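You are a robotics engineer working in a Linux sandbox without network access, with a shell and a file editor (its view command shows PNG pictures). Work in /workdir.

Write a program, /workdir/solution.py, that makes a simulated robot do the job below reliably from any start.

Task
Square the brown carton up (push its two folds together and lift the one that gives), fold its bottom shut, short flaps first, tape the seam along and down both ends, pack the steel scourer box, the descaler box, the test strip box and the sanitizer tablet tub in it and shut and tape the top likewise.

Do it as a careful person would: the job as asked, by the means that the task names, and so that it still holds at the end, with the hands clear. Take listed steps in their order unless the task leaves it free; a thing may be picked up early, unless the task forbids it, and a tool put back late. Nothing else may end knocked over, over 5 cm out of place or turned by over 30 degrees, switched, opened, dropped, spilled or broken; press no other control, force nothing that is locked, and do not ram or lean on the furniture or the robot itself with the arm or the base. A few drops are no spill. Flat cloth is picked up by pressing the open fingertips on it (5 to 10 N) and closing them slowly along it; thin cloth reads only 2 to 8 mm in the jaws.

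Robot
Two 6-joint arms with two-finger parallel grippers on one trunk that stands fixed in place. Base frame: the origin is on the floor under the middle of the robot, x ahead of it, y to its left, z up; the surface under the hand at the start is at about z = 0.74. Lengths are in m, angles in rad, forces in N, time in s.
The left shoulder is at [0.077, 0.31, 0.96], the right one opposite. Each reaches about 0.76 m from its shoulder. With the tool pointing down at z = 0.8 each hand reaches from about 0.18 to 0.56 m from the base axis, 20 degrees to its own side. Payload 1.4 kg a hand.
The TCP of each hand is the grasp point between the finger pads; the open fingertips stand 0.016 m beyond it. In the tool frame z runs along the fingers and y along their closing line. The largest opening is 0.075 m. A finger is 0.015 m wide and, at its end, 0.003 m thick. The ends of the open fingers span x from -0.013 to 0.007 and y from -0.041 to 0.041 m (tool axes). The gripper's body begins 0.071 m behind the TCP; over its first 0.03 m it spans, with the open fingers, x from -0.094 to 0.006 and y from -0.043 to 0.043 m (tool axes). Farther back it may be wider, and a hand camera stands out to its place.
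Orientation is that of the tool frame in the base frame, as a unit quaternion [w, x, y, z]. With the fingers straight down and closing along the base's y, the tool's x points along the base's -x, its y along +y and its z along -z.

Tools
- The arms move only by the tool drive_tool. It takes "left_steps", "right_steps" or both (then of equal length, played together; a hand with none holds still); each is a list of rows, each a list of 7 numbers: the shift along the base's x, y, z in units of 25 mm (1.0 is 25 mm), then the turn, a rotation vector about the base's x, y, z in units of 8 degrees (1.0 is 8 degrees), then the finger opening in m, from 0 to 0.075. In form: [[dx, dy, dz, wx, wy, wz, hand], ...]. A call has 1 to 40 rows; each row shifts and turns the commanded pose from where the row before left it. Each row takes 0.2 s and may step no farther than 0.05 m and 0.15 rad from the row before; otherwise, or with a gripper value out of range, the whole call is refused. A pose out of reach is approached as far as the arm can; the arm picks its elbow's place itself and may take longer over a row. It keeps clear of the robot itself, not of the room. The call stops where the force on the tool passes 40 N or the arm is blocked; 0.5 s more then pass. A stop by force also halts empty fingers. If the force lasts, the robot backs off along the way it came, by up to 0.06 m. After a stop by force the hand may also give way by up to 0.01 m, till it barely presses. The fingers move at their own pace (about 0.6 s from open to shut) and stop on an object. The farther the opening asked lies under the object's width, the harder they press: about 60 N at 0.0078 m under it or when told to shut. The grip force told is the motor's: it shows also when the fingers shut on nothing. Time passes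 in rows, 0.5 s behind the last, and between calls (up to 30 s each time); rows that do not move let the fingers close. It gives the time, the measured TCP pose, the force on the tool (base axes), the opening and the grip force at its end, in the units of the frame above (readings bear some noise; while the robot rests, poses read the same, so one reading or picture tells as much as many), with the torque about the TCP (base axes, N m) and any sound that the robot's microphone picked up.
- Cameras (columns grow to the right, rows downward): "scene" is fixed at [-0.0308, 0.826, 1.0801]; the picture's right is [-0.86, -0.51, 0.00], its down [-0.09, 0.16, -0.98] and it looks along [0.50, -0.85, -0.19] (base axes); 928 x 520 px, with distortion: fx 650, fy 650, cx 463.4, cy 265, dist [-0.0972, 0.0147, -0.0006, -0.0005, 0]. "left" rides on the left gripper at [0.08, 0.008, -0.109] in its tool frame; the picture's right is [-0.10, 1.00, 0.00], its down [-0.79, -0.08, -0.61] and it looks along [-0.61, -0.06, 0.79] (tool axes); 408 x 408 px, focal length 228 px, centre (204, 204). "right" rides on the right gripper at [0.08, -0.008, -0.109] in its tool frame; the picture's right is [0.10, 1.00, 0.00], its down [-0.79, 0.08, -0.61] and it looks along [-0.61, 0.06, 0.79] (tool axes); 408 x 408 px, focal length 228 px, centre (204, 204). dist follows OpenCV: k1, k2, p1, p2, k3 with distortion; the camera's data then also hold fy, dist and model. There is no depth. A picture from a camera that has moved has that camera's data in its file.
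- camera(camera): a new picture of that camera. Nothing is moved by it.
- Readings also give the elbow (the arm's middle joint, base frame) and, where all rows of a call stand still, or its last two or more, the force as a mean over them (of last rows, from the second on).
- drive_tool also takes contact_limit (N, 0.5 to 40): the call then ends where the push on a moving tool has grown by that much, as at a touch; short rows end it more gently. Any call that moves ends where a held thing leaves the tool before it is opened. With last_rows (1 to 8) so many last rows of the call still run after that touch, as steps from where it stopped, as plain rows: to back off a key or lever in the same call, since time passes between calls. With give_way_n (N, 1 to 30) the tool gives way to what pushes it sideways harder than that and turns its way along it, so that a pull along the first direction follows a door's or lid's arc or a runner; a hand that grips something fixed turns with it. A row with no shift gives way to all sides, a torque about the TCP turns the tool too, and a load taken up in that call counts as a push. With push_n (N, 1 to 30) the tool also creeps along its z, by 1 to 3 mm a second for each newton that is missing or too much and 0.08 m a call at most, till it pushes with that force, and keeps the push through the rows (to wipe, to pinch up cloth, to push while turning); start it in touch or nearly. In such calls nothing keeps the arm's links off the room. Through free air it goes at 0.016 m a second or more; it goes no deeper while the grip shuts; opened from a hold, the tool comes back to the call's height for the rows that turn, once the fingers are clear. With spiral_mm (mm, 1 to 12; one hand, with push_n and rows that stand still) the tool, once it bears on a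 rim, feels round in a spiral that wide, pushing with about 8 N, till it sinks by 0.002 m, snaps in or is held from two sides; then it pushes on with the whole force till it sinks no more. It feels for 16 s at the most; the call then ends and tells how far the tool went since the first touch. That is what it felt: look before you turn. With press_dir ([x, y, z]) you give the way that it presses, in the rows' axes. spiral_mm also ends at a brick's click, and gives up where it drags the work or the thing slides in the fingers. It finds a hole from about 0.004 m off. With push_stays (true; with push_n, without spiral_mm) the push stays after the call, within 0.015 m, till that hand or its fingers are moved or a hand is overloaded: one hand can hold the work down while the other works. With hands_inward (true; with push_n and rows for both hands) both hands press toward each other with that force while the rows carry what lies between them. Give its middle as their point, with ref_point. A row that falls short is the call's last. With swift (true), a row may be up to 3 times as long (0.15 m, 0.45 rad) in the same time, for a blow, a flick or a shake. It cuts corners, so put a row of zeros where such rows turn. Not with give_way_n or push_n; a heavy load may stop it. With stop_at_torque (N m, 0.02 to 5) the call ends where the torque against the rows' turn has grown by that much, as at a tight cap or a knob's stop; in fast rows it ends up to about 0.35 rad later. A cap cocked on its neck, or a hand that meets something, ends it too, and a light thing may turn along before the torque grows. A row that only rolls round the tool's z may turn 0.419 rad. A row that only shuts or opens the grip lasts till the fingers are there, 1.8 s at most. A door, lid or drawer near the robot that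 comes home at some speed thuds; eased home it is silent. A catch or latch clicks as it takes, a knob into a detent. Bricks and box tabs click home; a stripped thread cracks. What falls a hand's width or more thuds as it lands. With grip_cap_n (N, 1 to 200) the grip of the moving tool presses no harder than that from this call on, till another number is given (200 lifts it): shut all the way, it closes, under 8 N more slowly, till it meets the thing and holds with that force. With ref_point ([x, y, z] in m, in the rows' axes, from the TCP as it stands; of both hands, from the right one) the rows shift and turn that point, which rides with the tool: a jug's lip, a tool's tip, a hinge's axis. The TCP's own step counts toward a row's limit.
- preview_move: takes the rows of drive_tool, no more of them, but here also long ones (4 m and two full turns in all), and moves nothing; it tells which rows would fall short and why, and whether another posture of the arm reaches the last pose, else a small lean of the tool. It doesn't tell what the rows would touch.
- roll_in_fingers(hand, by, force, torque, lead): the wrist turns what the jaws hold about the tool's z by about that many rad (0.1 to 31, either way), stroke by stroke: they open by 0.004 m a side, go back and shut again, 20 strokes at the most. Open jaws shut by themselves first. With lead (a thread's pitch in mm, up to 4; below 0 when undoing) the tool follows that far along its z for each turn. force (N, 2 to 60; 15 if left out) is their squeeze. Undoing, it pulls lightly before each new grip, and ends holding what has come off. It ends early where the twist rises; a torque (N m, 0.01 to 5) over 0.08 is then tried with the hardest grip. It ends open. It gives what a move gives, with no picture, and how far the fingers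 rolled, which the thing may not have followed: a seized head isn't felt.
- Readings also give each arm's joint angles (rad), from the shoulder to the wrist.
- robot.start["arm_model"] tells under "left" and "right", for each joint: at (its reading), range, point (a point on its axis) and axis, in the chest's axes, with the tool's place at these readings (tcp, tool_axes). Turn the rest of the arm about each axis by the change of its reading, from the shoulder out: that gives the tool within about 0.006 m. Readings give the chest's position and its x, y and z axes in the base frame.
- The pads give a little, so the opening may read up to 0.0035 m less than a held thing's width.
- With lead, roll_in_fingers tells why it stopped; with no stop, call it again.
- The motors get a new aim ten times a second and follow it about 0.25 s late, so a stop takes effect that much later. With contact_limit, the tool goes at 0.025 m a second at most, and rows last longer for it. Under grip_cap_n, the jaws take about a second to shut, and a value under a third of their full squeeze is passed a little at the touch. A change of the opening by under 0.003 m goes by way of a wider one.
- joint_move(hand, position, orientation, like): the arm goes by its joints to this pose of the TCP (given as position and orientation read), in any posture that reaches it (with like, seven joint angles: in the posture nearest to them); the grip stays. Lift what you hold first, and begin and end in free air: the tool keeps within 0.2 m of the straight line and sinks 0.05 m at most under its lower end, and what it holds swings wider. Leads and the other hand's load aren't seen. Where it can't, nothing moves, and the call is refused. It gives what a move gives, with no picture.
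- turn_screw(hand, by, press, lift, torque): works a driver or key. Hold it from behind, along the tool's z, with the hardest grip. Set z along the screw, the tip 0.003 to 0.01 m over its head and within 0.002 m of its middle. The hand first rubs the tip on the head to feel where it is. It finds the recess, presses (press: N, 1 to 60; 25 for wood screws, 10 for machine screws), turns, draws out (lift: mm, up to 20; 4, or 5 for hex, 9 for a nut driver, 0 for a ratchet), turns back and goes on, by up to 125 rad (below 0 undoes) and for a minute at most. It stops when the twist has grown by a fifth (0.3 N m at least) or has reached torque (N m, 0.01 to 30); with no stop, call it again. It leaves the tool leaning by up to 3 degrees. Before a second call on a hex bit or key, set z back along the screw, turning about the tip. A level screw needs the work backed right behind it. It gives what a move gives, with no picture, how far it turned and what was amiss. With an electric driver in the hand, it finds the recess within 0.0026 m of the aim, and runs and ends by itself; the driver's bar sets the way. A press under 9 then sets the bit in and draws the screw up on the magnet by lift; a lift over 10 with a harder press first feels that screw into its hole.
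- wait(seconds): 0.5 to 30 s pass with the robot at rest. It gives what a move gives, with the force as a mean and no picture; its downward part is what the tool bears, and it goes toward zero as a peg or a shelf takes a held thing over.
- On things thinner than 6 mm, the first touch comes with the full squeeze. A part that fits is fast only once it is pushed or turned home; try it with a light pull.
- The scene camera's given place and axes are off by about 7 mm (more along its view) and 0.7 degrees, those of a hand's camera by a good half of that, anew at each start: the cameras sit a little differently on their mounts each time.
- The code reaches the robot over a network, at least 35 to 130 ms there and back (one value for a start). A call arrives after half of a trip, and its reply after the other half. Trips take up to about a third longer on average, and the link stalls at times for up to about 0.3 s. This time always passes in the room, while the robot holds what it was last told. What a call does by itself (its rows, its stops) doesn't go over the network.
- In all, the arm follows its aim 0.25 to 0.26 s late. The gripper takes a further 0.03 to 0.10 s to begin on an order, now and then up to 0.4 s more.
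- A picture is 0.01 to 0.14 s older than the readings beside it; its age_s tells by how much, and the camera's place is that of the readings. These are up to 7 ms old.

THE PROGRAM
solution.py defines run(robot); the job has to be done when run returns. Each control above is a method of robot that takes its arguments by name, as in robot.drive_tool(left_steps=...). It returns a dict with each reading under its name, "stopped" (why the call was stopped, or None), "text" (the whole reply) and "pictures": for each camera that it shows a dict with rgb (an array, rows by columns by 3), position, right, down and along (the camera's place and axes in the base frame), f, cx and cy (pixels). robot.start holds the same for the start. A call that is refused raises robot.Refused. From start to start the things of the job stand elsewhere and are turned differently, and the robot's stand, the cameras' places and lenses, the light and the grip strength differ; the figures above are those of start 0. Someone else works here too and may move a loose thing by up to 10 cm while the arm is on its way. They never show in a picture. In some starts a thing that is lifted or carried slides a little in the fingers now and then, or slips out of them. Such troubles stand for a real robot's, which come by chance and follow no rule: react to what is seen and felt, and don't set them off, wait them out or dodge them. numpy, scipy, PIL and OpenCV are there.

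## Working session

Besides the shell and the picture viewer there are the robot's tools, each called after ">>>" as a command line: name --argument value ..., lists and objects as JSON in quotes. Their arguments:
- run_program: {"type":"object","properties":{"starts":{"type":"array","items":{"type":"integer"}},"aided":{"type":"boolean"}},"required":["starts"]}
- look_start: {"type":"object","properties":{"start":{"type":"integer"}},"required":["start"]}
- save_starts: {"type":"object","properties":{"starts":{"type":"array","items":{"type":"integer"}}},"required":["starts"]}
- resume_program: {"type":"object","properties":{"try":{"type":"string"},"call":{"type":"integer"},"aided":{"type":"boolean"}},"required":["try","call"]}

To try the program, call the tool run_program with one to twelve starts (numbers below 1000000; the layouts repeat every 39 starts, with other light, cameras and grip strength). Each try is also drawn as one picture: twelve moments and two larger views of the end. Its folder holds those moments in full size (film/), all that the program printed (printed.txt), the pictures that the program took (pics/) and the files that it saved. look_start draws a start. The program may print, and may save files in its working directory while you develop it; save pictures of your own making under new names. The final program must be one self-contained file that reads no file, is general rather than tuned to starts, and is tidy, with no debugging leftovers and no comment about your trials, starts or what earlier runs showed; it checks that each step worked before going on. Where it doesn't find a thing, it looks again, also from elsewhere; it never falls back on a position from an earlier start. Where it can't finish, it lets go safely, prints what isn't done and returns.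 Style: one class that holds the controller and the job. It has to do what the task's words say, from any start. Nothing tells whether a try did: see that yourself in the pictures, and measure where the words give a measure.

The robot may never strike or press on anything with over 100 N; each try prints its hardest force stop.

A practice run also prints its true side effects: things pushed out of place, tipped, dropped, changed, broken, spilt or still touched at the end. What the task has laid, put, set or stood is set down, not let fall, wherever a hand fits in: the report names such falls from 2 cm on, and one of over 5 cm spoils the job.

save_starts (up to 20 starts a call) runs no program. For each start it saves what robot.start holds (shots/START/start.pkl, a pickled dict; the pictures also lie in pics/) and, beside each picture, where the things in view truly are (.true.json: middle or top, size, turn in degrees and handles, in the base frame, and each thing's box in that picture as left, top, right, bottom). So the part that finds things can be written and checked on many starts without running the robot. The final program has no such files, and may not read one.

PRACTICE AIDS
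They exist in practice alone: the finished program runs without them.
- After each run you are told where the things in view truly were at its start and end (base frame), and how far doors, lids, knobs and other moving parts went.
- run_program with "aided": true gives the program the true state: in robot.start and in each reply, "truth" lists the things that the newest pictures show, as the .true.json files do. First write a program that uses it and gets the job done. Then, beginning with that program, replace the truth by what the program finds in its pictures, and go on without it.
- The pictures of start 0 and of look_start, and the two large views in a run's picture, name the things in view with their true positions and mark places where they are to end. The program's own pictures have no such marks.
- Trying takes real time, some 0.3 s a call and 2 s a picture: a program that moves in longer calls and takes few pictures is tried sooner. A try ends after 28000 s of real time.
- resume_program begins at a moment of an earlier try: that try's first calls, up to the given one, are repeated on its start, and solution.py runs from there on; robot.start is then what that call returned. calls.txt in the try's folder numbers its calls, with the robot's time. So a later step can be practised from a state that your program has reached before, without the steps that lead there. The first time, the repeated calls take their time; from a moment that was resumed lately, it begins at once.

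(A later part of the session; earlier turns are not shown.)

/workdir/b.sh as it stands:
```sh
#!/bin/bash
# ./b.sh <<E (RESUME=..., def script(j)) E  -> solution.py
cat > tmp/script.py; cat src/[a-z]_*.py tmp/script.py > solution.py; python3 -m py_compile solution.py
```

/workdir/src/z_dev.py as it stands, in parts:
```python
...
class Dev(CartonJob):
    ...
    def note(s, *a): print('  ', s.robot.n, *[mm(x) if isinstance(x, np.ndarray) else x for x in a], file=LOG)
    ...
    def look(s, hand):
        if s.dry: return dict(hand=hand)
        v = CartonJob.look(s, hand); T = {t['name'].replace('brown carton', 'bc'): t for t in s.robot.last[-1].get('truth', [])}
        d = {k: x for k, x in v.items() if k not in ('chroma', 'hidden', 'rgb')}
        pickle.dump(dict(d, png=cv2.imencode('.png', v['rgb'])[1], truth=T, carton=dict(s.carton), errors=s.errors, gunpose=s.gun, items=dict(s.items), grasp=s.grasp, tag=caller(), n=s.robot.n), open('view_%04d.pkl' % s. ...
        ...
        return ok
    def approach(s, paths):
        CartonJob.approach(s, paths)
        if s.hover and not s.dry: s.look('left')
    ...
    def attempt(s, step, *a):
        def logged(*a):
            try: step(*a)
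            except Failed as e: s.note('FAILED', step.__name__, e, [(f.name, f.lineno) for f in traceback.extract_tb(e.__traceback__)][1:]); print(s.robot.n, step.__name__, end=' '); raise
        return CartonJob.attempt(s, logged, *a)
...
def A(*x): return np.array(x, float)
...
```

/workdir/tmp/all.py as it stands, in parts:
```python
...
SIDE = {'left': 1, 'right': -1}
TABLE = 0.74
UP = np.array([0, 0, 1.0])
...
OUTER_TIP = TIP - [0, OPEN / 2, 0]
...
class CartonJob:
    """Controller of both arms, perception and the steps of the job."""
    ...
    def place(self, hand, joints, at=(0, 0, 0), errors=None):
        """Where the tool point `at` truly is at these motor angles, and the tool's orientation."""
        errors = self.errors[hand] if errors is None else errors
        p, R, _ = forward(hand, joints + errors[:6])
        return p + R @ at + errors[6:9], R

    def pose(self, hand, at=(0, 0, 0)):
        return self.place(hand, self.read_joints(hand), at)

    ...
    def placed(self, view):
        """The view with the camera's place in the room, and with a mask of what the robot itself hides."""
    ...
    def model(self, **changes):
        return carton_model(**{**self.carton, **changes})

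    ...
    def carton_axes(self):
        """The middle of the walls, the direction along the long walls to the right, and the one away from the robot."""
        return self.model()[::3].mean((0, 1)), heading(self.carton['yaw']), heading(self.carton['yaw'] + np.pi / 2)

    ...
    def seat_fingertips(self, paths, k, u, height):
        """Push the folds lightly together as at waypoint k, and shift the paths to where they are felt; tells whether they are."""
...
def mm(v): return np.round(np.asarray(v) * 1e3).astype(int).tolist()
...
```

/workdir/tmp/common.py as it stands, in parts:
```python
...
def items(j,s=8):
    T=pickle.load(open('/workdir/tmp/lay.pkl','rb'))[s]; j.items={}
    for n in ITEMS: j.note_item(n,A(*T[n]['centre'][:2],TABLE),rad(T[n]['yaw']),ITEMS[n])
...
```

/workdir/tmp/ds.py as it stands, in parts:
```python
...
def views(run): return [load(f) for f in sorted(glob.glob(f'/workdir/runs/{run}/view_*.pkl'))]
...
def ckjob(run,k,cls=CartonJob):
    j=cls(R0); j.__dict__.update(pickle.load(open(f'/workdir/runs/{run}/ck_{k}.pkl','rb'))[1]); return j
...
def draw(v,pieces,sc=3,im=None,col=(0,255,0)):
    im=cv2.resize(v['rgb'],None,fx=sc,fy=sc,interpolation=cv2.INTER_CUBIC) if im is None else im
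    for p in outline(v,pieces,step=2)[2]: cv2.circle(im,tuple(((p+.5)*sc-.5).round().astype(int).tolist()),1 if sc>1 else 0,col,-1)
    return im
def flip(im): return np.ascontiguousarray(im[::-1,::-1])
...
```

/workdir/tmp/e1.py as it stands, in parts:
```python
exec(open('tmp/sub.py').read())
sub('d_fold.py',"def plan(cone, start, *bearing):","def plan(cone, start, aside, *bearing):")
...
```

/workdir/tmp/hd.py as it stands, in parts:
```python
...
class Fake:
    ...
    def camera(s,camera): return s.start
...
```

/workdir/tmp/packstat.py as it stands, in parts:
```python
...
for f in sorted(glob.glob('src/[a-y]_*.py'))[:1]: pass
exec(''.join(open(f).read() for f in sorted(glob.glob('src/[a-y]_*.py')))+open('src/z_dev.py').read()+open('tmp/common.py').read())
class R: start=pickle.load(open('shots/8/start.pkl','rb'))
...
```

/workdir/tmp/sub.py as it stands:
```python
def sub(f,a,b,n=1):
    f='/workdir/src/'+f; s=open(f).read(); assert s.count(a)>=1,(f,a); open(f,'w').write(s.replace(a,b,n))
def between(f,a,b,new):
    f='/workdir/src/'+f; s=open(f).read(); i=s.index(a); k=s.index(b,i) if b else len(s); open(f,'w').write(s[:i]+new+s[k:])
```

```bash
cd /workdir
sed -n 1,75p runs/076_start53/log.txt | cut -c1-220
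```

```text
== 0 finding the things
   22 gun True survey [386, -523] -6 moved [27, 30]
   22 item steel sc True find_items [201, 95] 92 
   22 item descaler True find_items [542, -9] 51 
   22 item test str True find_items [295, 126] 86 
   22 item sanitize True find_items [305, -2] 0 
CK 1 23 t=71
== 1 laying the tape gun ready
   25 gun True reach_gun [399, -532] -6 moved [13, -9]
   27 gun True reach_gun [392, -528] -6 moved [-7, 4]
CK 2 38 t=97
== 2 squaring the carton up
   38 plan plan_squaring -0.0154 -0.03 1.9e-17 13 -31 1.66e-17 18 -40 16 -7.37 0.39 4.72 | 0.14 1.3s 
   40 square_up 1 2 l [-1, -1, 1] r [-3, 1, 0]
   86 FAILED square_up the fold does not give [('square_up', 1218), ('press_open', 1200)]
   94 carton True 0 0.96 1.4s at [295, -289] [-109, -90, 1] [0, 3, 0, 1] moved [-13, -6] 3
   94 plan plan_squaring 0.00573 -0.03 -3e-18 13 -31 -4.49e-17 18 -40 14.9 0.829 0.339 4.91 | 0.13 0.9s 
   96 square_up 1 2 l [0, 1, -1] r [0, 0, 0]
   105 press_open 3 8 l [-4, -4, 0] r [6, 3, -5]
   106 press_open 8 11 l [-2, 0, -2] r [14, -18, -4]
   107 square_up 11 12 l [-2, 0, -2] r [13, -37, -1]
   108 square_up 12 13 l [-2, 1, -2] r [10, -52, 0]
   109 square_up 13 14 l [6, 23, -19] r [10, -54, 0]
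   110 square_up 14 15 l [11, 42, -31] r [6, -58, -5]
   111 square_up 15 16 l [13, 46, -31] r [-4, -80, -1]
   112 square_up 16 17 l [1, 10, -14] r [0, -15, -13]
   113 square_up 17 18 l [0, 6, -6] r [-6, -8, -15]
   114 square_up 18 19 l [0, 6, -6] r [-12, -15, -17]
   115 square_up 19 20 l [0, 5, -6] r [-14, -21, -18]
   117 square_up 20 None l [1, 5, -4] r [-1, 4, -6]
   121 carton True 0 0.69 1.6s at [442, -111] [-101, -90, -6] [-5, -6, 8, -2] moved [33, 97] 8
   121 plan plan_squaring 2.31e-09 -0.03 0.0398 13.7 -31 0.239 18.2 -40.1 0 5 0 5 | 0.02 0.4s 
   123 square_up 1 2 l [-1, -1, -1] r [-1, 1, 0]
   134 press_open 6 8 l [-1, -6, 2] r [9, 5, -7]
   135 press_open 8 11 l [0, -2, 0] r [-1, -25, -13]
   136 press_open 0 None l [-1, -2, 0] r [10, 1, -2]
   146 press_open 6 8 l [-42, -65, 12] r [11, 80, 17]
   147 press_open 8 11 l [-25, -37, 0] r [5, 38, -2]
   148 press_open 0 None l [-25, -35, -1] r [16, 52, 15]
   176 FAILED square_up the fold does not give [('square_up', 1218), ('press_open', 1200)]
   184 carton True 0 0.98 2.0s at [426, -185] [-100, -90, 1] [2, 0, -1, -1] moved [-16, -74] 1
   184 item descaler True find_carton [570, 81] 32  moved [28, 89]
   184 plan plan_squaring 0 -0.03 0 13 -31 0 18 -40 0 5 0 5 | 0.00 0.1s 
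   186 square_up 1 2 l [-1, 0, 1] r [0, 0, 0]
   197 press_open 6 8 l [-1, -5, 1] r [1, 4, -4]
   198 press_open 8 11 l [3, 3, 0] r [5, -15, -6]
   199 press_open 0 None l [2, 3, 0] r [4, 3, 1]
   209 press_open 6 8 l [-1, -5, 2] r [-7, 5, -6]
   210 press_open 8 11 l [1, 0, 0] r [-3, -17, -8]
   211 press_open 0 None l [1, 0, 1] r [-3, 1, 0]
   221 press_open 6 8 l [0, -5, 3] r [-3, 4, -6]
   222 press_open 8 11 l [2, 1, 1] r [-3, -16, -7]
   223 press_open 0 None l [2, 1, 1] r [-2, 2, -1]
   233 press_open 6 8 l [-2, -5, 1] r [-1, 3, -4]
   234 press_open 8 11 l [0, 0, 0] r [0, -18, -7]
   235 press_open 0 None l [0, 1, 0] r [0, 1, -1]
   245 press_open 6 8 l [-1, -5, 1] r [-3, 4, -6]
   246 press_open 8 11 l [0, -1, 0] r [-1, -19, -7]
   247 press_open 0 None l [0, -1, 0] r [0, 0, -1]
   248 FAILED square_up the fold does not give [('square_up', 1218), ('press_open', 1200)]
   256 carton True 0 0.97 1.9s at [423, -161] [-102, -90, 1] [1, -1, 0, 0] moved [-3, 24] -1
Traceback (most recent call last):
  File "solution.py", line 2061, in run
    try: script(j); print('done', j.robot.n)
         ~~~~~~^^^
  File "solution.py", line 2064, in script
    def script(j): j.chain()
                   ~~~~~~~^^
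  File "solution.py", line 2048, in chain
    s.stage = name; print('==', k, name, file=LOG); step(*a); s.ck(k + 1)
                                                    ~~~~^^^^
  File "solution.py", line 1819, in square
    raise Failed('the carton does not stay square')
<run_path>.Failed: the carton does not stay square
```

```bash
cd /workdir; grep -n -E "gun" runs/076_start64/log.txt | cut -c1-200 | head -40; tail -22 runs/076_start64/log.txt | cut -c1-220
```

```text
2:   22 gun True survey [410, -377] -4 moved [41, -23]
8:== 1 laying the tape gun ready
9:   25 gun True reach_gun [416, -379] -3 moved [6, -2]
57:   113 gun True reach_gun [377, -581] 41 moved [-3, -6]
91:   182 gun True reach_gun [382, -577] 41 moved [2, -2]
220:   414 gun True reach_gun [384, -577] 41 moved [4, -2]
247:   473 gun True reach_gun [382, -576] 41 moved [2, -1]
267:== 10 putting the tape gun back
268:   514 gun False reach_gun
269:   516 gun True reach_gun [385, -579] 41 moved [5, -4]
272:   520 gun True reach_gun [346, -653] 42 moved [-39, -74]
275:   523 gun True reach_gun [363, -561] 35 moved [17, 92]
278:   526 gun False reach_gun
279:   528 gun True reach_gun [343, -640] 30 moved [-21, -80]
282:   531 gun True reach_gun [359, -549] 27 moved [16, 91]
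285:   534 gun False reach_gun
286:   536 gun True reach_gun [339, -629] 18 moved [-20, -80]
289:   539 gun True reach_gun [358, -539] 17 moved [20, 91]
292:   542 gun False reach_gun
293:   544 gun True reach_gun [336, -614] 6 moved [-22, -76]
294:   544 FAILED put_gun the tape gun cannot be reached [('put_gun', 1479), ('take_gun', 1462), ('reach_gun', 1459)]
295:   549 gun True reach_gun [337, -613] 5 moved [1, 1]
298:   553 gun True reach_gun [353, -523] 10 moved [16, 90]
301:   556 gun False reach_gun
302:   558 gun True reach_gun [337, -600] -3 moved [-16, -77]
305:   561 gun False reach_gun
306:   563 gun True reach_gun [355, -514] 6 moved [17, 87]
309:   566 gun False reach_gun
310:   568 gun True reach_gun [333, -590] -6 moved [-22, -76]
313:   571 gun False reach_gun
314:   573 gun True reach_gun [392, -520] -11 moved [59, 70]
317:   576 gun False reach_gun
318:   578 gun False reach_gun
319:   578 gun False reach_gun
320:   580 gun True reach_gun [328, -590] -11 moved [-63, -70]
323:   583 gun False reach_gun
324:   585 gun True reach_gun [391, -528] -13 moved [63, 62]
325:   585 FAILED put_gun the tape gun cannot be reached [('put_gun', 1479), ('take_gun', 1462), ('reach_gun', 1459)]
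326:   590 gun True reach_gun [393, -528] -13 moved [2, -1]
329:   594 gun False reach_gun
   617 gun True reach_gun [445, -566] 133 moved [56, 43]
   617 plan shove 60 0 0 | 0.00 0.0s 
   619 shove 1 None r [-3, -2, -3]
   620 gun True reach_gun [387, -617] 159 moved [-58, -51]
   620 FAILED put_gun the tape gun cannot be reached [('put_gun', 1479), ('take_gun', 1462), ('reach_gun', 1459)]
Traceback (most recent call last):
  File "solution.py", line 2061, in run
    try: script(j); print('done', j.robot.n)
         ~~~~~~^^^
  File "solution.py", line 2064, in script
    def script(j): j.chain()
                   ~~~~~~~^^
  File "solution.py", line 2048, in chain
    s.stage = name; print('==', k, name, file=LOG); step(*a); s.ck(k + 1)
                                                    ~~~~^^^^
  File "solution.py", line 1901, in return_gun
    self.insist(self.put_gun, self.gun_home)
    ~~~~~~~~~~~^^^^^^^^^^^^^^^^^^^^^^^^^^^^^
  File "solution.py", line 1810, in insist
    raise Failed('a step has failed three times')
<run_path>.Failed: a step has failed three times
```

```bash
cd /workdir; python3 - <<'E'
exec(open('tmp/ds.py').read())
j=ckjob('076_start53',2); print(j.edge, j.carton, j.gun)
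m,u,v=j.carton_axes(); print(m+ .205*u, m-.205*u)
E
sed -n 38,62p runs/076_start53/calls.txt | cut -c1-200; ls runs/076_start53/film; grep -l "layout" /dev/null; ls -d runs/*_start14
```

```text
0.162 {'x': np.float64(0.3082052442776204), 'y': np.float64(-0.28313094292219754), 'yaw': np.float64(-1.9497787566640736), 'roll': -1.5707963267948966, 'corner': np.float64(0.03490658503988659), 'bottom': array([0., 0., 0., 0.]), 'top': array([0., 0., 0., 0.])} [ 0.38   -0.6186  0.648 ]
[ 0.2324 -0.4736  0.7465] [ 0.3841 -0.0927  0.7465]
38 97.1 s drive_tool
39 103.8 s drive_tool
40 105.7 s drive_tool
41 106.7 s drive_tool
42 108.1 s drive_tool
43 110.2 s drive_tool
44 111.0 s drive_tool
45 111.8 s drive_tool
46 112.6 s drive_tool
47 113.5 s drive_tool
48 114.3 s drive_tool
49 115.9 s drive_tool
50 117.2 s drive_tool
51 119.0 s drive_tool
52 120.2 s drive_tool
53 121.0 s drive_tool
54 122.1 s drive_tool
55 122.9 s drive_tool
56 123.7 s drive_tool
57 124.5 s drive_tool
58 126.2 s drive_tool
59 127.4 s drive_tool
60 129.2 s drive_tool
61 130.2 s drive_tool
62 131.1 s drive_tool
00_0s.png
01_23s.png
02_47s.png
03_71s.png
04_97s.png
05_124s.png
06_155s.png
07_203s.png
08_259s.png
09_306s.png
10_383s.png
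11_465s.png
runs/056_start14
runs/071_start14
runs/073_start14
```

View /workdir/runs/076_start53/film.png

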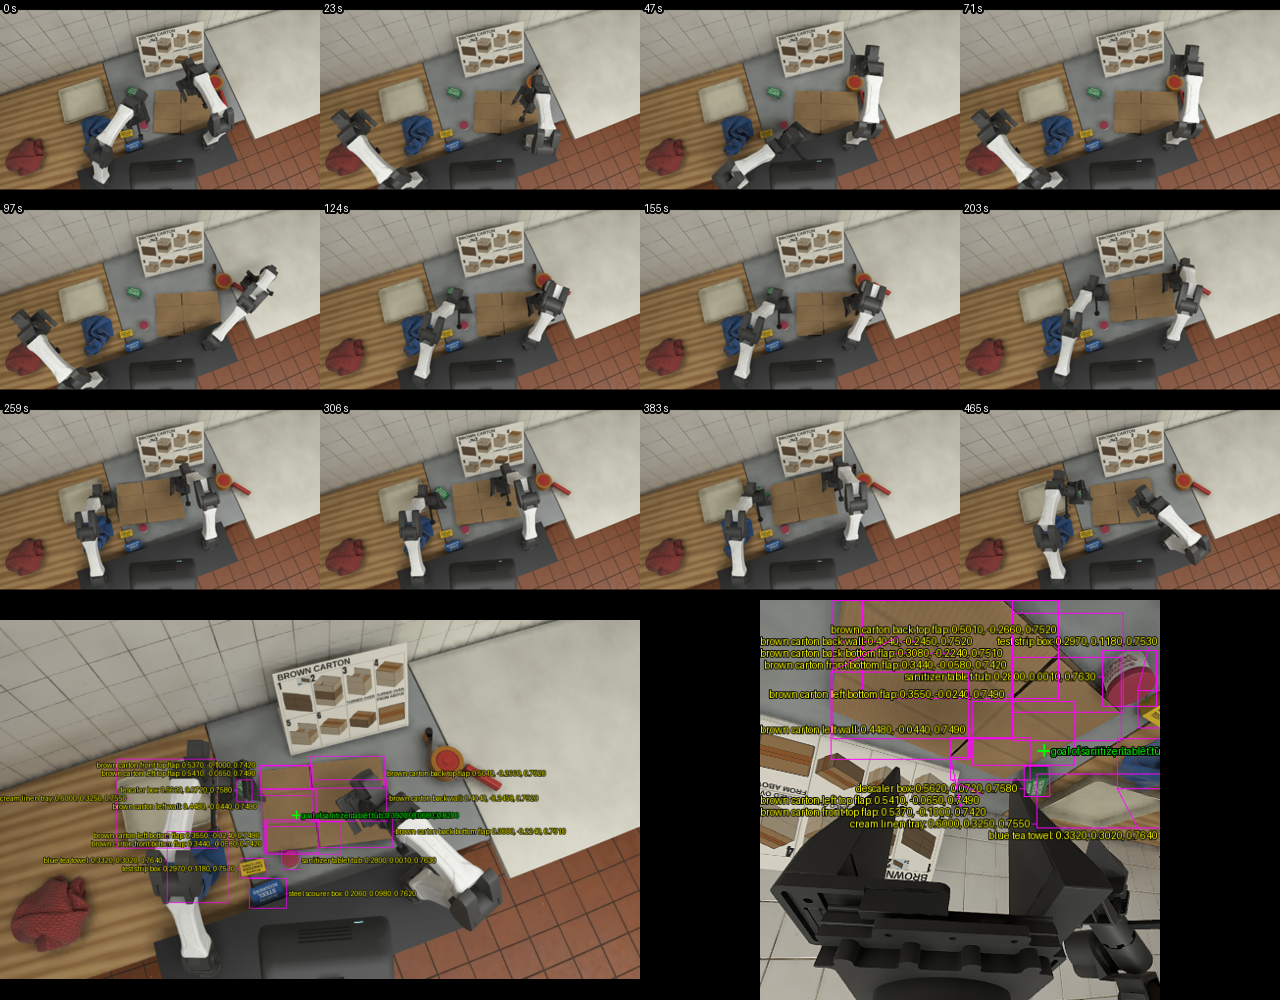

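```bash
cd /workdir; python3 - <<'E'
exec(open('tmp/sub.py').read())
sub('z_dev.py',"    def approach(s, paths):","""    def seat_fingertips(s, paths, k, u, height):
        was = {h: p[k]['p'] for h, p in paths.items()}; ok = CartonJob.seat_fingertips(s, paths, k, u, height); ax = np.c_[u, np.cross(UP, u), UP]
        if not s.dry: s.note('seat', ok, 'h', A(height - TABLE, s.notch_height), *[x for h, p in paths.items() for x in (h[0], (s.pose(h, p[k]['at'])[0] - was[h]) @ ax)], 'z', A(s.pose('right', OUTER_TIP)[0][2] - height))
        if s.hover and not s.dry: s.look('right'); s.robot.camera(camera='scene')
        return ok
    def approach(s, paths):""")
E
./b.sh <<'E'
RESUME=('076_start53', 2)
def script(j):
    j.hover = True
    j.attempt(j.square_up)
E
grep -h -E "found|span|seat" runs/074_start*/log.txt runs/073_start*/log.txt runs/071_start*/log.txt | cut -c1-100 | head -70
```

```text
   47 found [-3, 3, 0] [-1, 3, -2] h [752, -4]
   49 span [1]
   51 found [-6, 6, 0] [-2, 5, -1] h [752, -3]
   53 span [1]
   51 found [-6, 4, 1] [0, 3, 2] h [755, -3]
   53 span [0]
   49 found [-4, 6, 0] [-2, 2, 1] h [753, -2]
   51 span [2]
   48 found [-3, 0, 0] [-4, -2, 1] h [752, -2]
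   50 span [2]
   51 found [-2, 6, 1] [4, 0, 0] h [753, -3]
   53 span [3]
   43 found [-6, 6, 0] [2, 3, -1] h [752, -3]
   45 span [3]
   52 found [-7, 3, 0] [2, -1, 2] h [754, -2]
   54 span [-1]
   50 found [-5, 4, 1] [-1, 2, 2] h [754, -2]
   52 span [-1]
   49 found [0, 1, 6] [3, -2, 2] h [756, -3]
   51 span [-103]
   61 found [10, -16, 3] [-11, 39, 2] h [754, 0]
   70 found [10, -16, 3] [-12, 39, 0] h [752, 0]
   79 found [10, -14, 3] [-15, 40, -6] h [750, -4]
   88 found [9, -15, 3] [-15, 41, -7] h [748, -3]
   50 found [-4, 5, -1] [1, 4, 0] h [752, -2]
   52 span [0]
   47 found [-9, 7, 0] [-6, 5, -1] h [753, -4]
   49 span [2]
   31 FAILED survey the steel scourer box cannot be found [('survey', 938), ('find_items', 1015)]
   48 found [-3, 3, 0] [-1, 2, -2] h [751, -4]
   50 span [3]
   54 found [-7, 7, -1] [-2, 6, -1] h [753, -4]
   56 span [2]
   50 found [-3, 5, -1] [8, 32, 5] h [754, 1]
   56 found [-4, 5, -1] [5, -4, 1] h [752, -1]
   58 span [-2]
   50 found [-7, 4, 0] [-1, 2, -2] h [750, -3]
   52 span [1]
   159 FAILED tape_end the tape gun cannot be found [('tape_end', 1548), ('ready_gun', 1469), ('put_
   175 FAILED tape_end the tape gun cannot be found [('tape_end', 1548), ('ready_gun', 1469), ('put_
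   191 FAILED put_gun the tape gun cannot be found [('put_gun', 1447), ('take_gun', 1430), ('reach_g
   203 FAILED put_gun the tape gun cannot be found [('put_gun', 1447), ('take_gun', 1430), ('reach_g
   215 FAILED put_gun the tape gun cannot be found [('put_gun', 1447), ('take_gun', 1430), ('reach_g
   51 found [-3, 6, -1] [3, 4, 3] h [755, -2]
   53 span [0]
   31 FAILED survey the steel scourer box cannot be found [('survey', 936), ('find_items', 1013)]
   80 found [-5, 8, 0] [2, 2, 1] h [753, -2]
   82 span [4]
   367 FAILED pack_next the steel scourer box cannot be found [('pack_next', 1727), ('find_items', 1
    raise Failed(f'the {missing[0]} cannot be found')
<run_path>.Failed: the steel scourer box cannot be found
   54 found [-4, 4, 2] [-3, 5, 2] h [754, -2]
   56 span [1]
   51 found [-7, 7, -1] [-3, 9, -2] h [751, -3]
   53 span [1]
   231 FAILED tape_seam the tape gun cannot be found [('tape_seam', 1528), ('ready_gun', 1469), ('pu
   248 FAILED tape_seam the tape gun cannot be found [('tape_seam', 1528), ('ready_gun', 1469), ('pu
   265 FAILED put_gun the tape gun cannot be found [('put_gun', 1447), ('take_gun', 1430), ('reach_g
   278 FAILED put_gun the tape gun cannot be found [('put_gun', 1447), ('take_gun', 1430), ('reach_g
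   291 FAILED put_gun the tape gun cannot be found [('put_gun', 1447), ('take_gun', 1430), ('reach_g
   50 found [-6, 2, 0] [0, 1, 1] h [755, -5]
   52 span [1]
   48 found [2, 5, 0] [17, 27, 8] h [751, 6]
   57 found [1, 5, 0] [1, 2, -2] h [749, -1]
   59 span [4]
   47 found [-3, 6, 0] [-3, 3, 1] h [752, -2]
   49 span [-2]
   49 found [-5, 3, 0] [0, 2, 2] h [754, -2]
   51 span [0]
```

>>> resume_program --try "076_start53" --call 38 --aided true

```text
start 53: the program ran to its end; ended at 164 s after 61 calls; force stops 0; side effects: none; picture: runs/077_start53/film.png
truly, at the start (base frame, m): steel scourer box middle [0.206, 0.098, 0.762], turned 92.0 degrees; brown carton inside top [0.293, -0.184, 0.828], turned -112.0 degrees; descaler box middle [0.538, -0.008, 0.758], turned -128.0 degrees; test strip box middle [0.297, 0.118, 0.753], turned 84.0 degrees; sanitizer tablet tub middle [0.308, -0.002, 0.762], turned -3.0 degrees; brown carton left bottom flap middle [0.264, -0.135, 0.749], turned to 0.0 degrees (shut 90.0, open 0.0); brown carton back wall middle [0.276, -0.36, 0.752], turned to 178.0 degrees (shut 90.0, open 0.0); brown carton back top flap middle [0.368, -0.397, 0.752], turned to 0.0 degrees (shut 90.0, open 0.0); brown carton back bottom flap middle [0.184, -0.324, 0.752], turned to 0.0 degrees (shut 90.0, open 0.0); brown carton left wall middle [0.352, -0.17, 0.749], turned to 2.0 degrees (shut 90.0, open 0.0); brown carton front bottom flap middle [0.247, -0.166, 0.742], turned to 0.0 degrees (shut 90.0, open 0.0); brown carton front top flap middle [0.431, -0.239, 0.742], turned to 0.0 degrees (shut 90.0, open 0.0); brown carton left top flap middle [0.44, -0.205, 0.749], turned to 0.0 degrees (shut 90.0,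 open 0.0); blue tea towel middle [0.332, 0.302, 0.764], its own corners [[0.27, 0.398, 0.742], [0.288, 0.267, 0.741], [0.312, 0.2, 0.742], [0.468, 0.381, 0.742]], 27% lying open; red tape gun middle [0.384, -0.525, 0.769], turned -7.0 degrees; carton leaflet middle [0.705, -0.325, 0.873], turned -93.0 degrees
truly, at the end (base frame, m): brown carton middle [0.325, -0.206, 0.742], turned -109.0 degrees; steel scourer box middle [0.206, 0.098, 0.762], turned 92.0 degrees; brown carton inside top [0.278, -0.189, 0.828], turned -109.0 degrees; descaler box middle [0.538, -0.008, 0.758], turned -128.0 degrees; test strip box middle [0.297, 0.118, 0.753], turned 84.0 degrees; sanitizer tablet tub middle [0.308, -0.002, 0.762], turned -3.0 degrees; brown carton right wall middle [0.256, -0.399, 0.745], turned to 2.0 degrees (shut 90.0, open 0.0); brown carton back wall middle [0.268, -0.366, 0.752], turned to 178.0 degrees (shut 90.0, open 0.0); brown carton left wall middle [0.336, -0.173, 0.749], turned to 2.0 degrees (shut 90.0, open 0.0); brown carton right bottom flap middle [0.167, -0.368, 0.745], turned to 0.1 degrees (shut 90.0, open 0.0); brown carton back bottom flap middle [0.175, -0.333, 0.751], turned to 0.2 degrees (shut 90.0, open 0.0); brown carton left bottom flap middle [0.247, -0.141, 0.749], turned to 0.1 degrees (shut 90.0, open 0.0); brown carton left top flap middle [0.426, -0.204, 0.749], turned to 0.1 degrees (shut 90.0, open 0.0); brown carton back top flap middle [0.361, -0.399, 0.752], turned to -0.7 degrees (shut 90.0, open 0.0); brown carton front bottom flap middle [0.231, -0.173, 0.742], turned to 0.2 degrees (shut 90.0, open 0.0); brown carton front top flap middle [0.418, -0.239, 0.742], turned to 0.1 degrees (shut 90.0, open 0.0)
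truly, parts that move: brown carton left bottom flap turns from 90 (shut) to 0 (open) degrees: 0 at the start, 0 to 0.1 on the way, 0.1 at the end; brown carton back wall turns from 90 (shut) to 0 (open) degrees: 178 at the start, 178 to 178 on the way, 178 at the end; brown carton back top flap turns from 90 (shut) to 0 (open) degrees: 0 at the start, -3.1 to 0 on the way, -0.7 at the end; brown carton back bottom flap turns from 90 (shut) to 0 (open) degrees: 0 at the start, 0 to 0.2 on the way, 0.2 at the end; brown carton left wall turns from 90 (shut) to 0 (open) degrees: 2 at the start, 2 to 2 on the way, 2 at the end; brown carton front bottom flap turns from 90 (shut) to 0 (open) degrees: 0 at the start, 0 to 0.4 on the way, 0.2 at the end; brown carton front top flap turns from 90 (shut) to 0 (open) degrees: 0 at the start, 0 to 0.1 on the way, 0.1 at the end; brown carton left top flap turns from 90 (shut) to 0 (open) degrees: 0 at the start, 0 to 0.1 on the way, 0.1 at the end
94 square_up Trouble: the fold does not give.
done 99
```

```bash
cd /workdir; cat runs/077_start53/log.txt | cut -c1-200; ls runs/077_start53/pics; python3 - <<'E'
import cv2,glob,numpy as np
fs=sorted(glob.glob('runs/077_start53/pics/*right.png'))
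ims=[cv2.resize(cv2.imread(f)[::-1,::-1],(500,500),interpolation=cv2.INTER_CUBIC) for f in fs[:6]]
while len(ims)<6: ims.append(0*ims[0])
cv2.imwrite('tmp/o.png',np.vstack([np.hstack(ims[:3]),np.hstack(ims[3:6])]))
E
```

```text
   38 plan plan_squaring -0.0154 -0.03 1.9e-17 13 -31 1.66e-17 18 -40 16 -7.37 0.39 4.72 | 0.14 1.3s 
   41 square_up 1 2 l [-1, -1, 0] r [-3, 1, 0]
   51 seat False h [22, 13] l [-4, -4, -2] r [-33, -4, 11] z [-1]
   62 seat False h [20, 11] l [-3, -4, -2] r [-33, -3, 10] z [0]
   69 seat False h [18, 9] l [-4, -4, -2] r [-32, -4, 7] z [-1]
   80 seat False h [16, 7] l [-3, -5, -2] r [-32, -4, 6] z [0]
   91 seat False h [14, 5] l [-3, -4, -2] r [-31, -4, 4] z [0]
   94 FAILED square_up the fold does not give [('square_up', 1218), ('press_open', 1200)]
057_left.json
057_left.png
071_right.json
071_right.png
072_scene.json
072_scene.png
083_right.json
083_right.png
084_scene.json
084_scene.png
090_right.json
090_right.png
092_scene.json
092_scene.png
103_right.json
103_right.png
104_scene.json
104_scene.png
115_right.json
115_right.png
116_scene.json
116_scene.png
```

View /workdir/tmp/o.png

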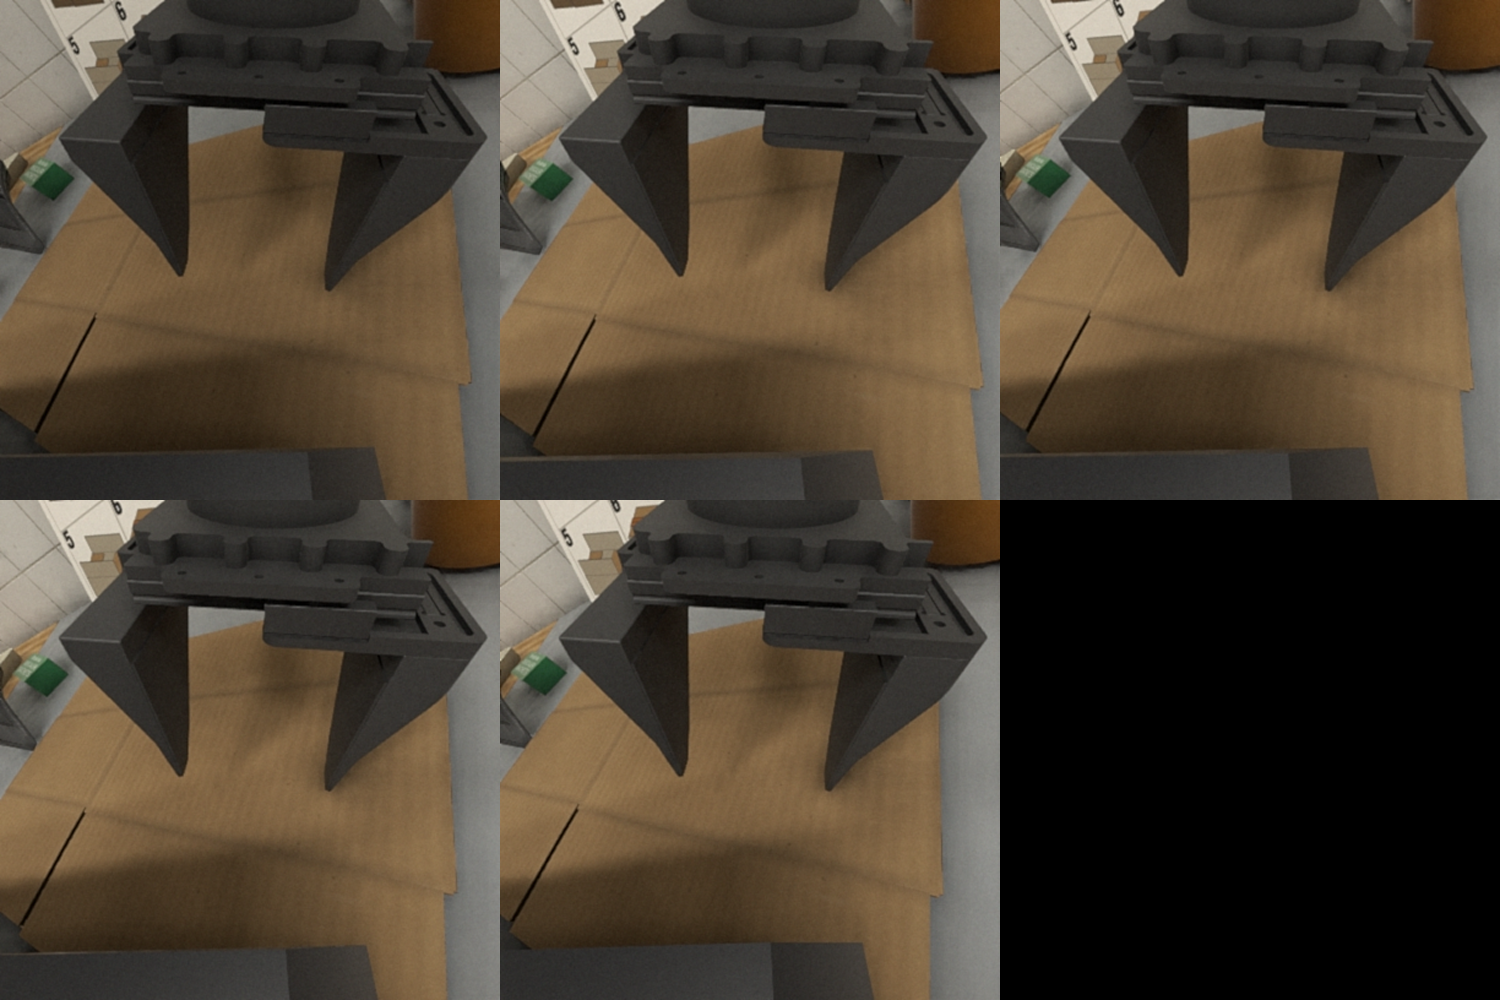

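```bash
cd /workdir; python3 - <<'E'
exec(open('tmp/ds.py').read())
j=ckjob('076_start53',2)
for h in SIDE: e=j.errors[h]; print(h,np.degrees(e[:6]).round(1),mm(e[6:9]),mm(e[9:12]),np.degrees(e[12:]).round(1))
V=[j.placed(v) for v in views('077_start53')]
ims=[]
for v in V[:2]:
    print(v['hand'],np.degrees(v['joints']).round(), j.place(v['hand'],v['joints'],OUTER_TIP)[0], {k:(t['centre'],t.get('yaw')) for k,t in v['truth'].items() if k in('bc','bc back wall')})
    ims.append(flip(draw(v,j.model(),2)))
V0=[j.placed(v) for v in views('076_start53')[:10]]
cv2.imwrite('tmp/o.png',np.vstack([np.hstack(ims)[...,::-1], cv2.resize(np.vstack([np.hstack([flip(draw(v,j.model(),1)) for v in V0[k:k+5]]) for k in (0,5)]),(1632,653))[...,::-1]]))
E
```

```text
left [ 0.5  1.1  0.1  1.  -0.5 -0.1] [3, -1, 4] [3, -3, -6] [-0.   0.3  0. ]
right [-0.2 -0.6 -0.2 -0.   2.4 -3.2] [-1, -6, -3] [2, -1, 0] [-0.4  0.1 -0.4]
left [-40.  45.  88.  22. -23. -26.] [ 0.36   -0.1066  0.8069] {'bc': ([0.319, -0.209, 0.742], -107.0), 'bc back wall': ([0.27, -0.372, 0.752], None)}
right [-36.  28. 123.  48.  17. -30.] [ 0.2298 -0.428   0.7607] {'bc': ([0.321, -0.207, 0.742], -107.0), 'bc back wall': ([0.271, -0.369, 0.752], None)}
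```

View /workdir/tmp/o.png

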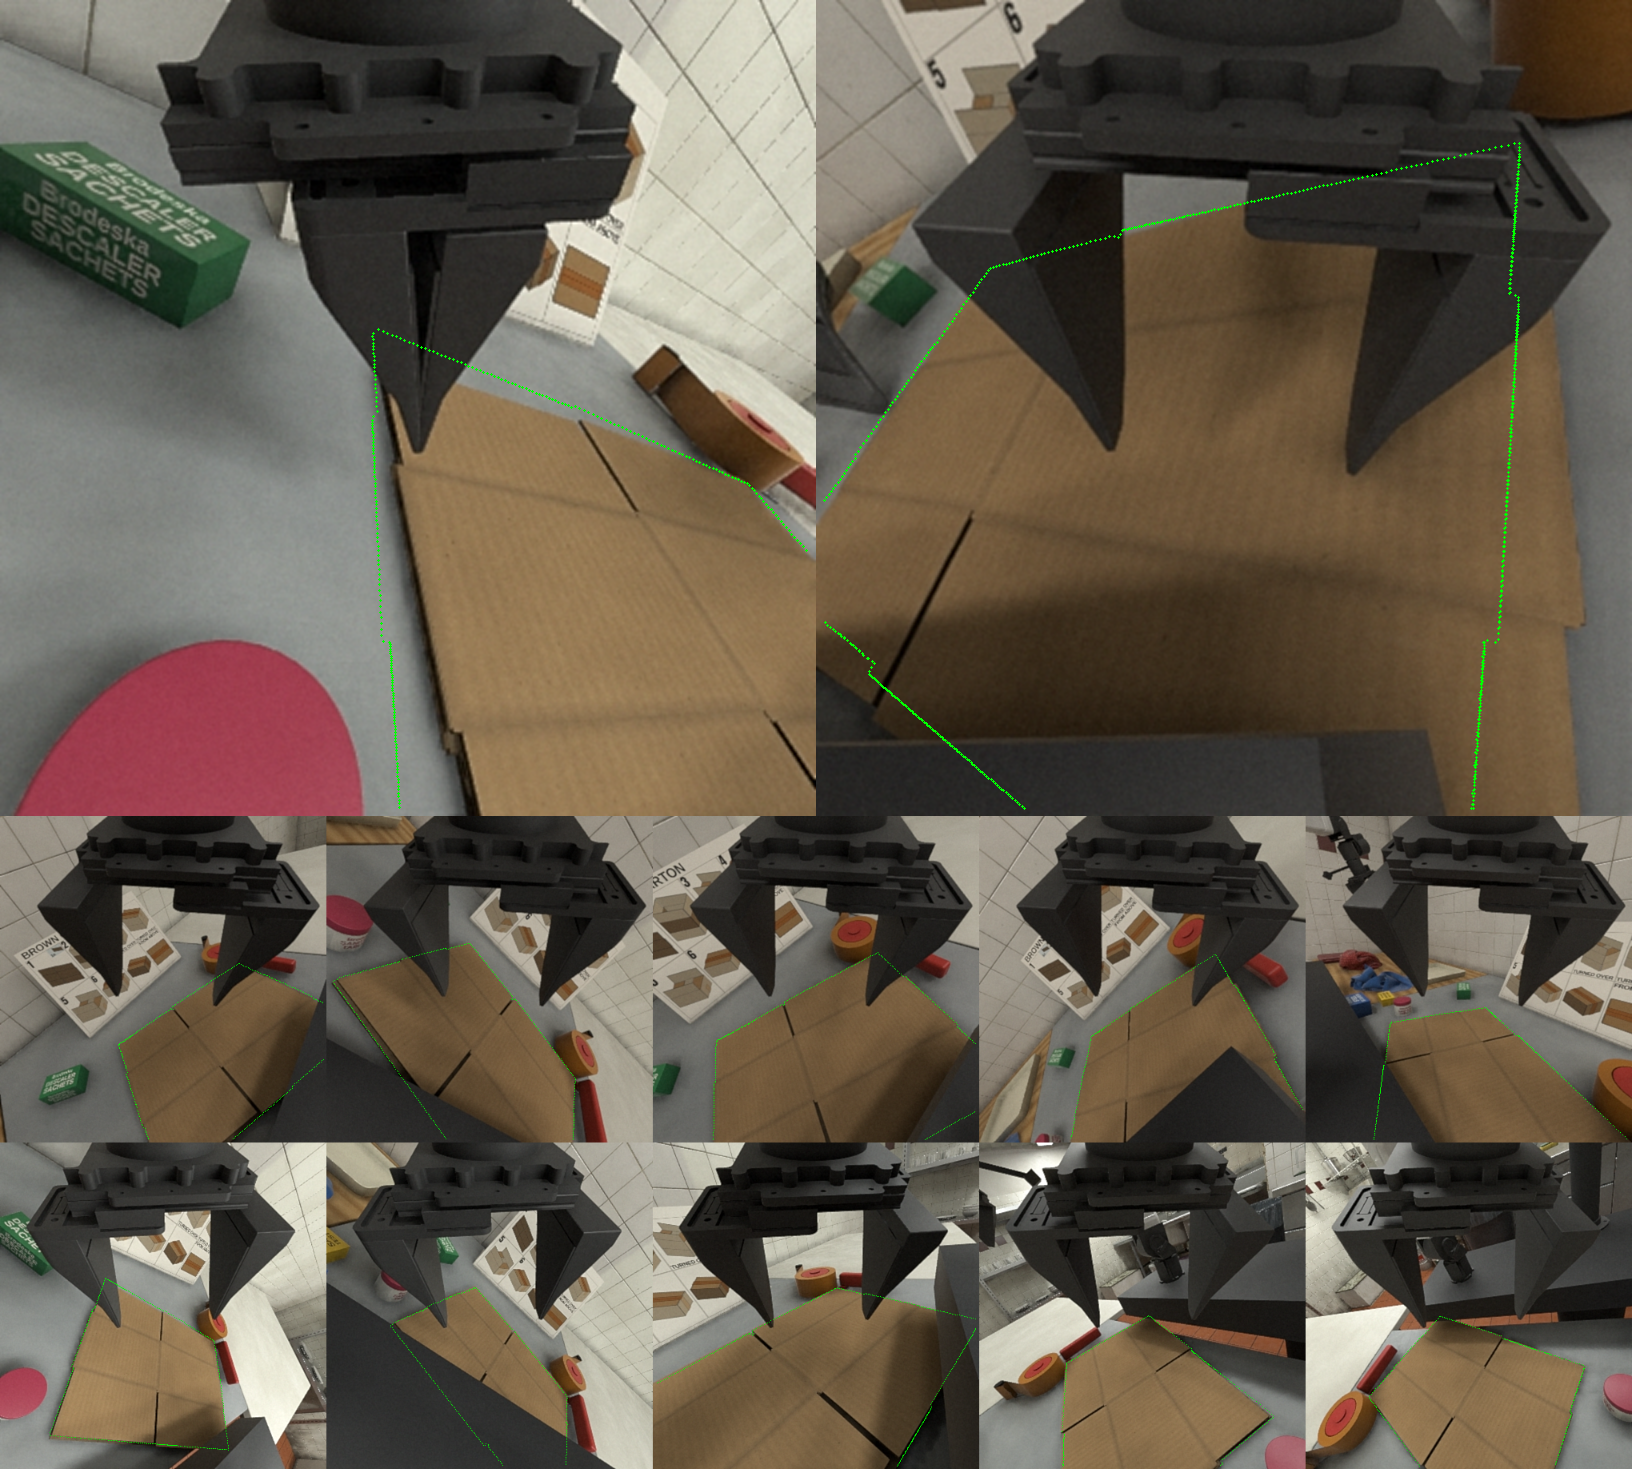

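```bash
cd /workdir; awk '/== 8/,/== 9/' runs/076_start40/log.txt | cut -c1-210; sed -n 8,22p runs/076_start44/log.txt | cut -c1-210; awk '/== 5/,/tape #/' runs/076_start68/log.txt | cut -c1-200 | head -30
```

```text
== 8 folding its top shut
   356 plan fold_short_flaps 34.4 0.248 -0.635 73.6 0.962 -2.46 35.1 -32.4 -4.09 74.2 -27.5 -2.92 | 0.03 0.8s 
   358 fold_short_flaps 1 8 l [1, 5, -3] r [2, -1, -2]
   360 fold_short_flaps 8 None l [0, -3, -1] r [1, 0, -3]
   363 carton True 0 0.85 2.0s at [393, -197] [-73, -360, 88] [-1, 90, 0, 90] moved [0, 1] 0
   363 plan fold_long_flaps -0.0275 20 -26.4 -3.2 40.1 -27.6 -7.4 45.8 -53.7 -0.877 43.8 -31.8 -12.3 | 0.09 1.3s 
   365 fold_long_flaps 1 2 l [2, 4, -12] r [-7, -3, -8]
  >> 378 stopped in row 3 (left hand): the arm was blocked (hand on something outside); the commanded pose is now the measured one
   380 FAILED fold_long_flaps a move was stopped (stopped in row 3 (left hand): the arm was blocked (hand on something outside); the commanded pose is now the measured one) [('fold_long_flaps', 1381), ('push', 
   388 carton True 0 0.86 3.1s at [396, -196] [-74, -360, 88] [32, 90, 52, 90] moved [3, 1] -1
   388 plan fold_long_flaps -0.0236 16.5 -27.4 -0.0522 39.4 -26.2 -9.15 49.2 -55.5 -0.53 42.8 -34.5 -8.76 | 0.06 1.7s 
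   390 fold_long_flaps 1 2 l [-3, -2, -5] r [-4, -2, -5]
  >> 404 stopped in row 3 (left hand): the arm was blocked; the commanded pose is now the measured one
   406 FAILED fold_long_flaps a move was stopped (stopped in row 3 (left hand): the arm was blocked; the commanded pose is now the measured one) [('fold_long_flaps', 1381), ('push', 1977), ('push', 686), ('move
   414 carton True 0 0.86 3.7s at [395, -196] [-74, -360, 88] [35, 90, 52, 90] moved [-1, 0] 0
   414 plan fold_long_flaps -0.0261 17.2 -27.3 -0.52 40.7 -25.5 -9.91 47.7 -54.7 -0.832 42.4 -35.7 -9.9 | 0.06 2.1s 
   416 fold_long_flaps 1 2 l [-4, -1, -7] r [-3, -2, -4]
   429 push True 12 calls l [26, 3, 4] [0.1, 0.0, -8.0] r [8, -3, 1] [-0.1, -0.0, -3.9]
   431 fold_long_flaps 10 None l [1, -2, 1] r [0, 0, -1]
   434 carton True 0 0.88 3.5s at [395, -196] [-74, -360, 87] [45, 90, 53, 90] moved [0, 0] 0
CK 9 434 t=980
== 9 taping its top
== 1 laying the tape gun ready
   29 gun True reach_gun [487, -398] -1 moved [2, -1]
  >> 39  right hand out of reach, approached as far as the arm can: row 1 (row 1: the arm can't take that pose from this posture; short by 0.0 m and 0.07 rad)
   41 FAILED stand_gun a move was stopped (out of reach) [('stand_gun', 1495), ('put_gun', 1485), ('move', 2041), ('move', 598), ('play', 653)]
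   47 gun True reach_gun [400, -573] 41 moved [-1, 0]
CK 2 58 t=114
== 2 squaring the carton up
   58 plan plan_squaring -0.000674 -0.0343 0.0108 13.4 -31 4.78 25.6 -39.3 8.89e-19 5 -0.352 7.9 | 0.02 1.1s 
   60 square_up 1 2 l [-1, -1, 0] r [-3, 0, -1]
   79 press_open 6 8 l [-3, -5, 1] r [2, 2, -5]
   80 press_open 8 11 l [-1, -3, 1] r [-5, -4, -8]
   81 square_up 11 12 l [0, -1, 1] r [-6, -7, -5]
   82 square_up 12 13 l [0, -1, 0] r [-4, -4, -3]
   83 square_up 13 14 l [-1, 8, -16] r [-3, -5, -1]
   84 square_up 14 15 l [-4, 9, -16] r [-3, -5, 0]
== 5 taping its bottom
   100 gun True reach_gun [391, -579] 42 moved [1, -4]
   105 hold_flaps 1 2 l [0, 2, -1]
   108 push True 3 calls l [-2, 6, -3] [0.0, 0.0, -8.0]
   111 tape_seam [-112, 2, 5] e [-21, 44, -37] l [6, 0, -2] w 0.0217 rips 0
   112 tape_seam [-80, 2, 5] e [-50, 44, -37] l [7, 0, -3] w 0.0217 rips 0
   113 tape_seam [-35, 2, 5] e [-83, 56, -35] l [10, 0, -3] w 0.022 rips 0
   114 tape_seam [18, 2, 5] e [-119, 83, -33] l [16, -1, -3] w 0.0223 rips 0
   116 tape_seam [-80, 2, 70] e [-5, -5, 6] l [15, -5, -3] w 0.0217 rips 0
   120 carton True 0 0.94 1.1s at [390, -188] [-84, -180, 87] [53, 90, 93, 90] moved [-14, -1] -10
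   120 tape ...........
   120 FAILED tape_seam tape is missing on the seam [('tape_seam', 1575)]
   125 carton True 0 0.97 1.2s at [387, -190] [-85, -180, 87] [53, 90, 57, 90] moved [-3, -2] 0
   125 tape ...........
   127 hold_flaps 1 2 l [-1, 3, -6]
   130 push True 3 calls l [-3, 5, -2] [0.0, 0.0, -7.5]
   133 tape_seam [-112, 14, 13] e [-5, -2, 1] l [5, 2, -2] w 0.0217 rips 0
   134 tape_seam [-80, 14, 13] e [-31, 0, 1] l [5, 2, -2] w 0.0217 rips 0
   135 tape_seam [-35, 14, 13] e [-7, -3, 2] l [4, 2, -2] w 0.0217 rips 2
   136 tape_seam [18, 14, 13] e [-8, -1, 1] l [4, 2, -2] w 0.0217 rips 2
   138 tape_seam [-80, 14, 70] e [-5, -7, 5] l [5, 2, -3] w 0.0217 rips 0
   142 carton True 0 0.97 1.2s at [392, -188] [-85, -180, 87] [88, 90, 89, 90] moved [5, 1] 0
   142 tape #######....
```

```bash
cd /workdir; grep -h -E "push (True|False)" runs/076_start*/log.txt | awk '{print $3,$4}' | sort | uniq -c | sort -k1nr | head -20; grep -H -E " tape [#.]" runs/076_start*/log.txt | awk '{printf "%s %s%s", (NR%4==1?$1:""), $4, (NR%4==0?"\n":" ")}'; grep -H "inside" runs/076_start*/log.txt | grep "\[\]" | cut -c1-80; grep -H -E "carton False|gun False|FAILED" runs/076_start*/log.txt | grep -v -E "start64|start53" | cut -c1-150
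```

```text
     23 True 3
     11 True 9
      6 True 10
      4 True 8
      3 True 12
      2 True 11
      1 True 13
runs/076_start40/log.txt: #######....  ###########  #######....  ###########
runs/076_start41/log.txt: #######....  ###########  #######....  ##########.
runs/076_start43/log.txt: #######....  ###########  #######....  ###########
runs/076_start44/log.txt: #######....  ###########  #######....  ###########
runs/076_start56/log.txt: #######....  ###########  ########...  ###########
runs/076_start59/log.txt: #######....  ###########  #######....  ###########
runs/076_start64/log.txt: #######....  ###########  #######....  ###########
runs/076_start68/log.txt: ...........  ...........  #######....  ###########
runs/076_start68/log.txt: #######....  ###########  #######....  ###########
runs/076_start71/log.txt: #######....  ###########  #######....  ###########
runs/076_start74/log.txt: #######....  ###########  #######....  ###########
runs/076_start75/log.txt: #######....  ########### runs/076_start40/log.txt:   356 inside: unpacked []
runs/076_start41/log.txt:   330 inside: unpacked []
runs/076_start43/log.txt:   374 inside: unpacked []
runs/076_start44/log.txt:   411 inside: unpacked []
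runs/076_start56/log.txt:   392 inside: unpacked []
runs/076_start59/log.txt:   340 inside: unpacked []
runs/076_start64/log.txt:   387 inside: unpacked []
runs/076_start68/log.txt:   350 inside: unpacked []
runs/076_start71/log.txt:   348 inside: unpacked []
runs/076_start74/log.txt:   366 inside: unpacked []
runs/076_start75/log.txt:   373 inside: unpacked []
runs/076_start40/log.txt:   257 FAILED pack_next a move was stopped (stopped in row 4 (right hand): the held thing left the tool; the commanded pose i
runs/076_start40/log.txt:   380 FAILED fold_long_flaps a move was stopped (stopped in row 3 (left hand): the arm was blocked (hand on something outsid
runs/076_start40/log.txt:   406 FAILED fold_long_flaps a move was stopped (stopped in row 3 (left hand): the arm was blocked; the commanded pose is no
runs/076_start43/log.txt:   291 FAILED pack_next a move was stopped (stopped in row 8 (right hand): the held thing left the tool; the commanded pose i
runs/076_start44/log.txt:   41 FAILED stand_gun a move was stopped (out of reach) [('stand_gun', 1495), ('put_gun', 1485), ('move', 2041), ('move', 59
runs/076_start56/log.txt:   346 FAILED pack_next a move was stopped (stopped in row 4 (left hand): the held thing left the tool; the commanded pose is
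runs/076_start68/log.txt:   120 FAILED tape_seam tape is missing on the seam [('tape_seam', 1575)]
runs/076_start75/log.txt:   294 FAILED pack_next a move was stopped (stopped in row 8 (right hand): the held thing left the tool; the commanded pose i
```

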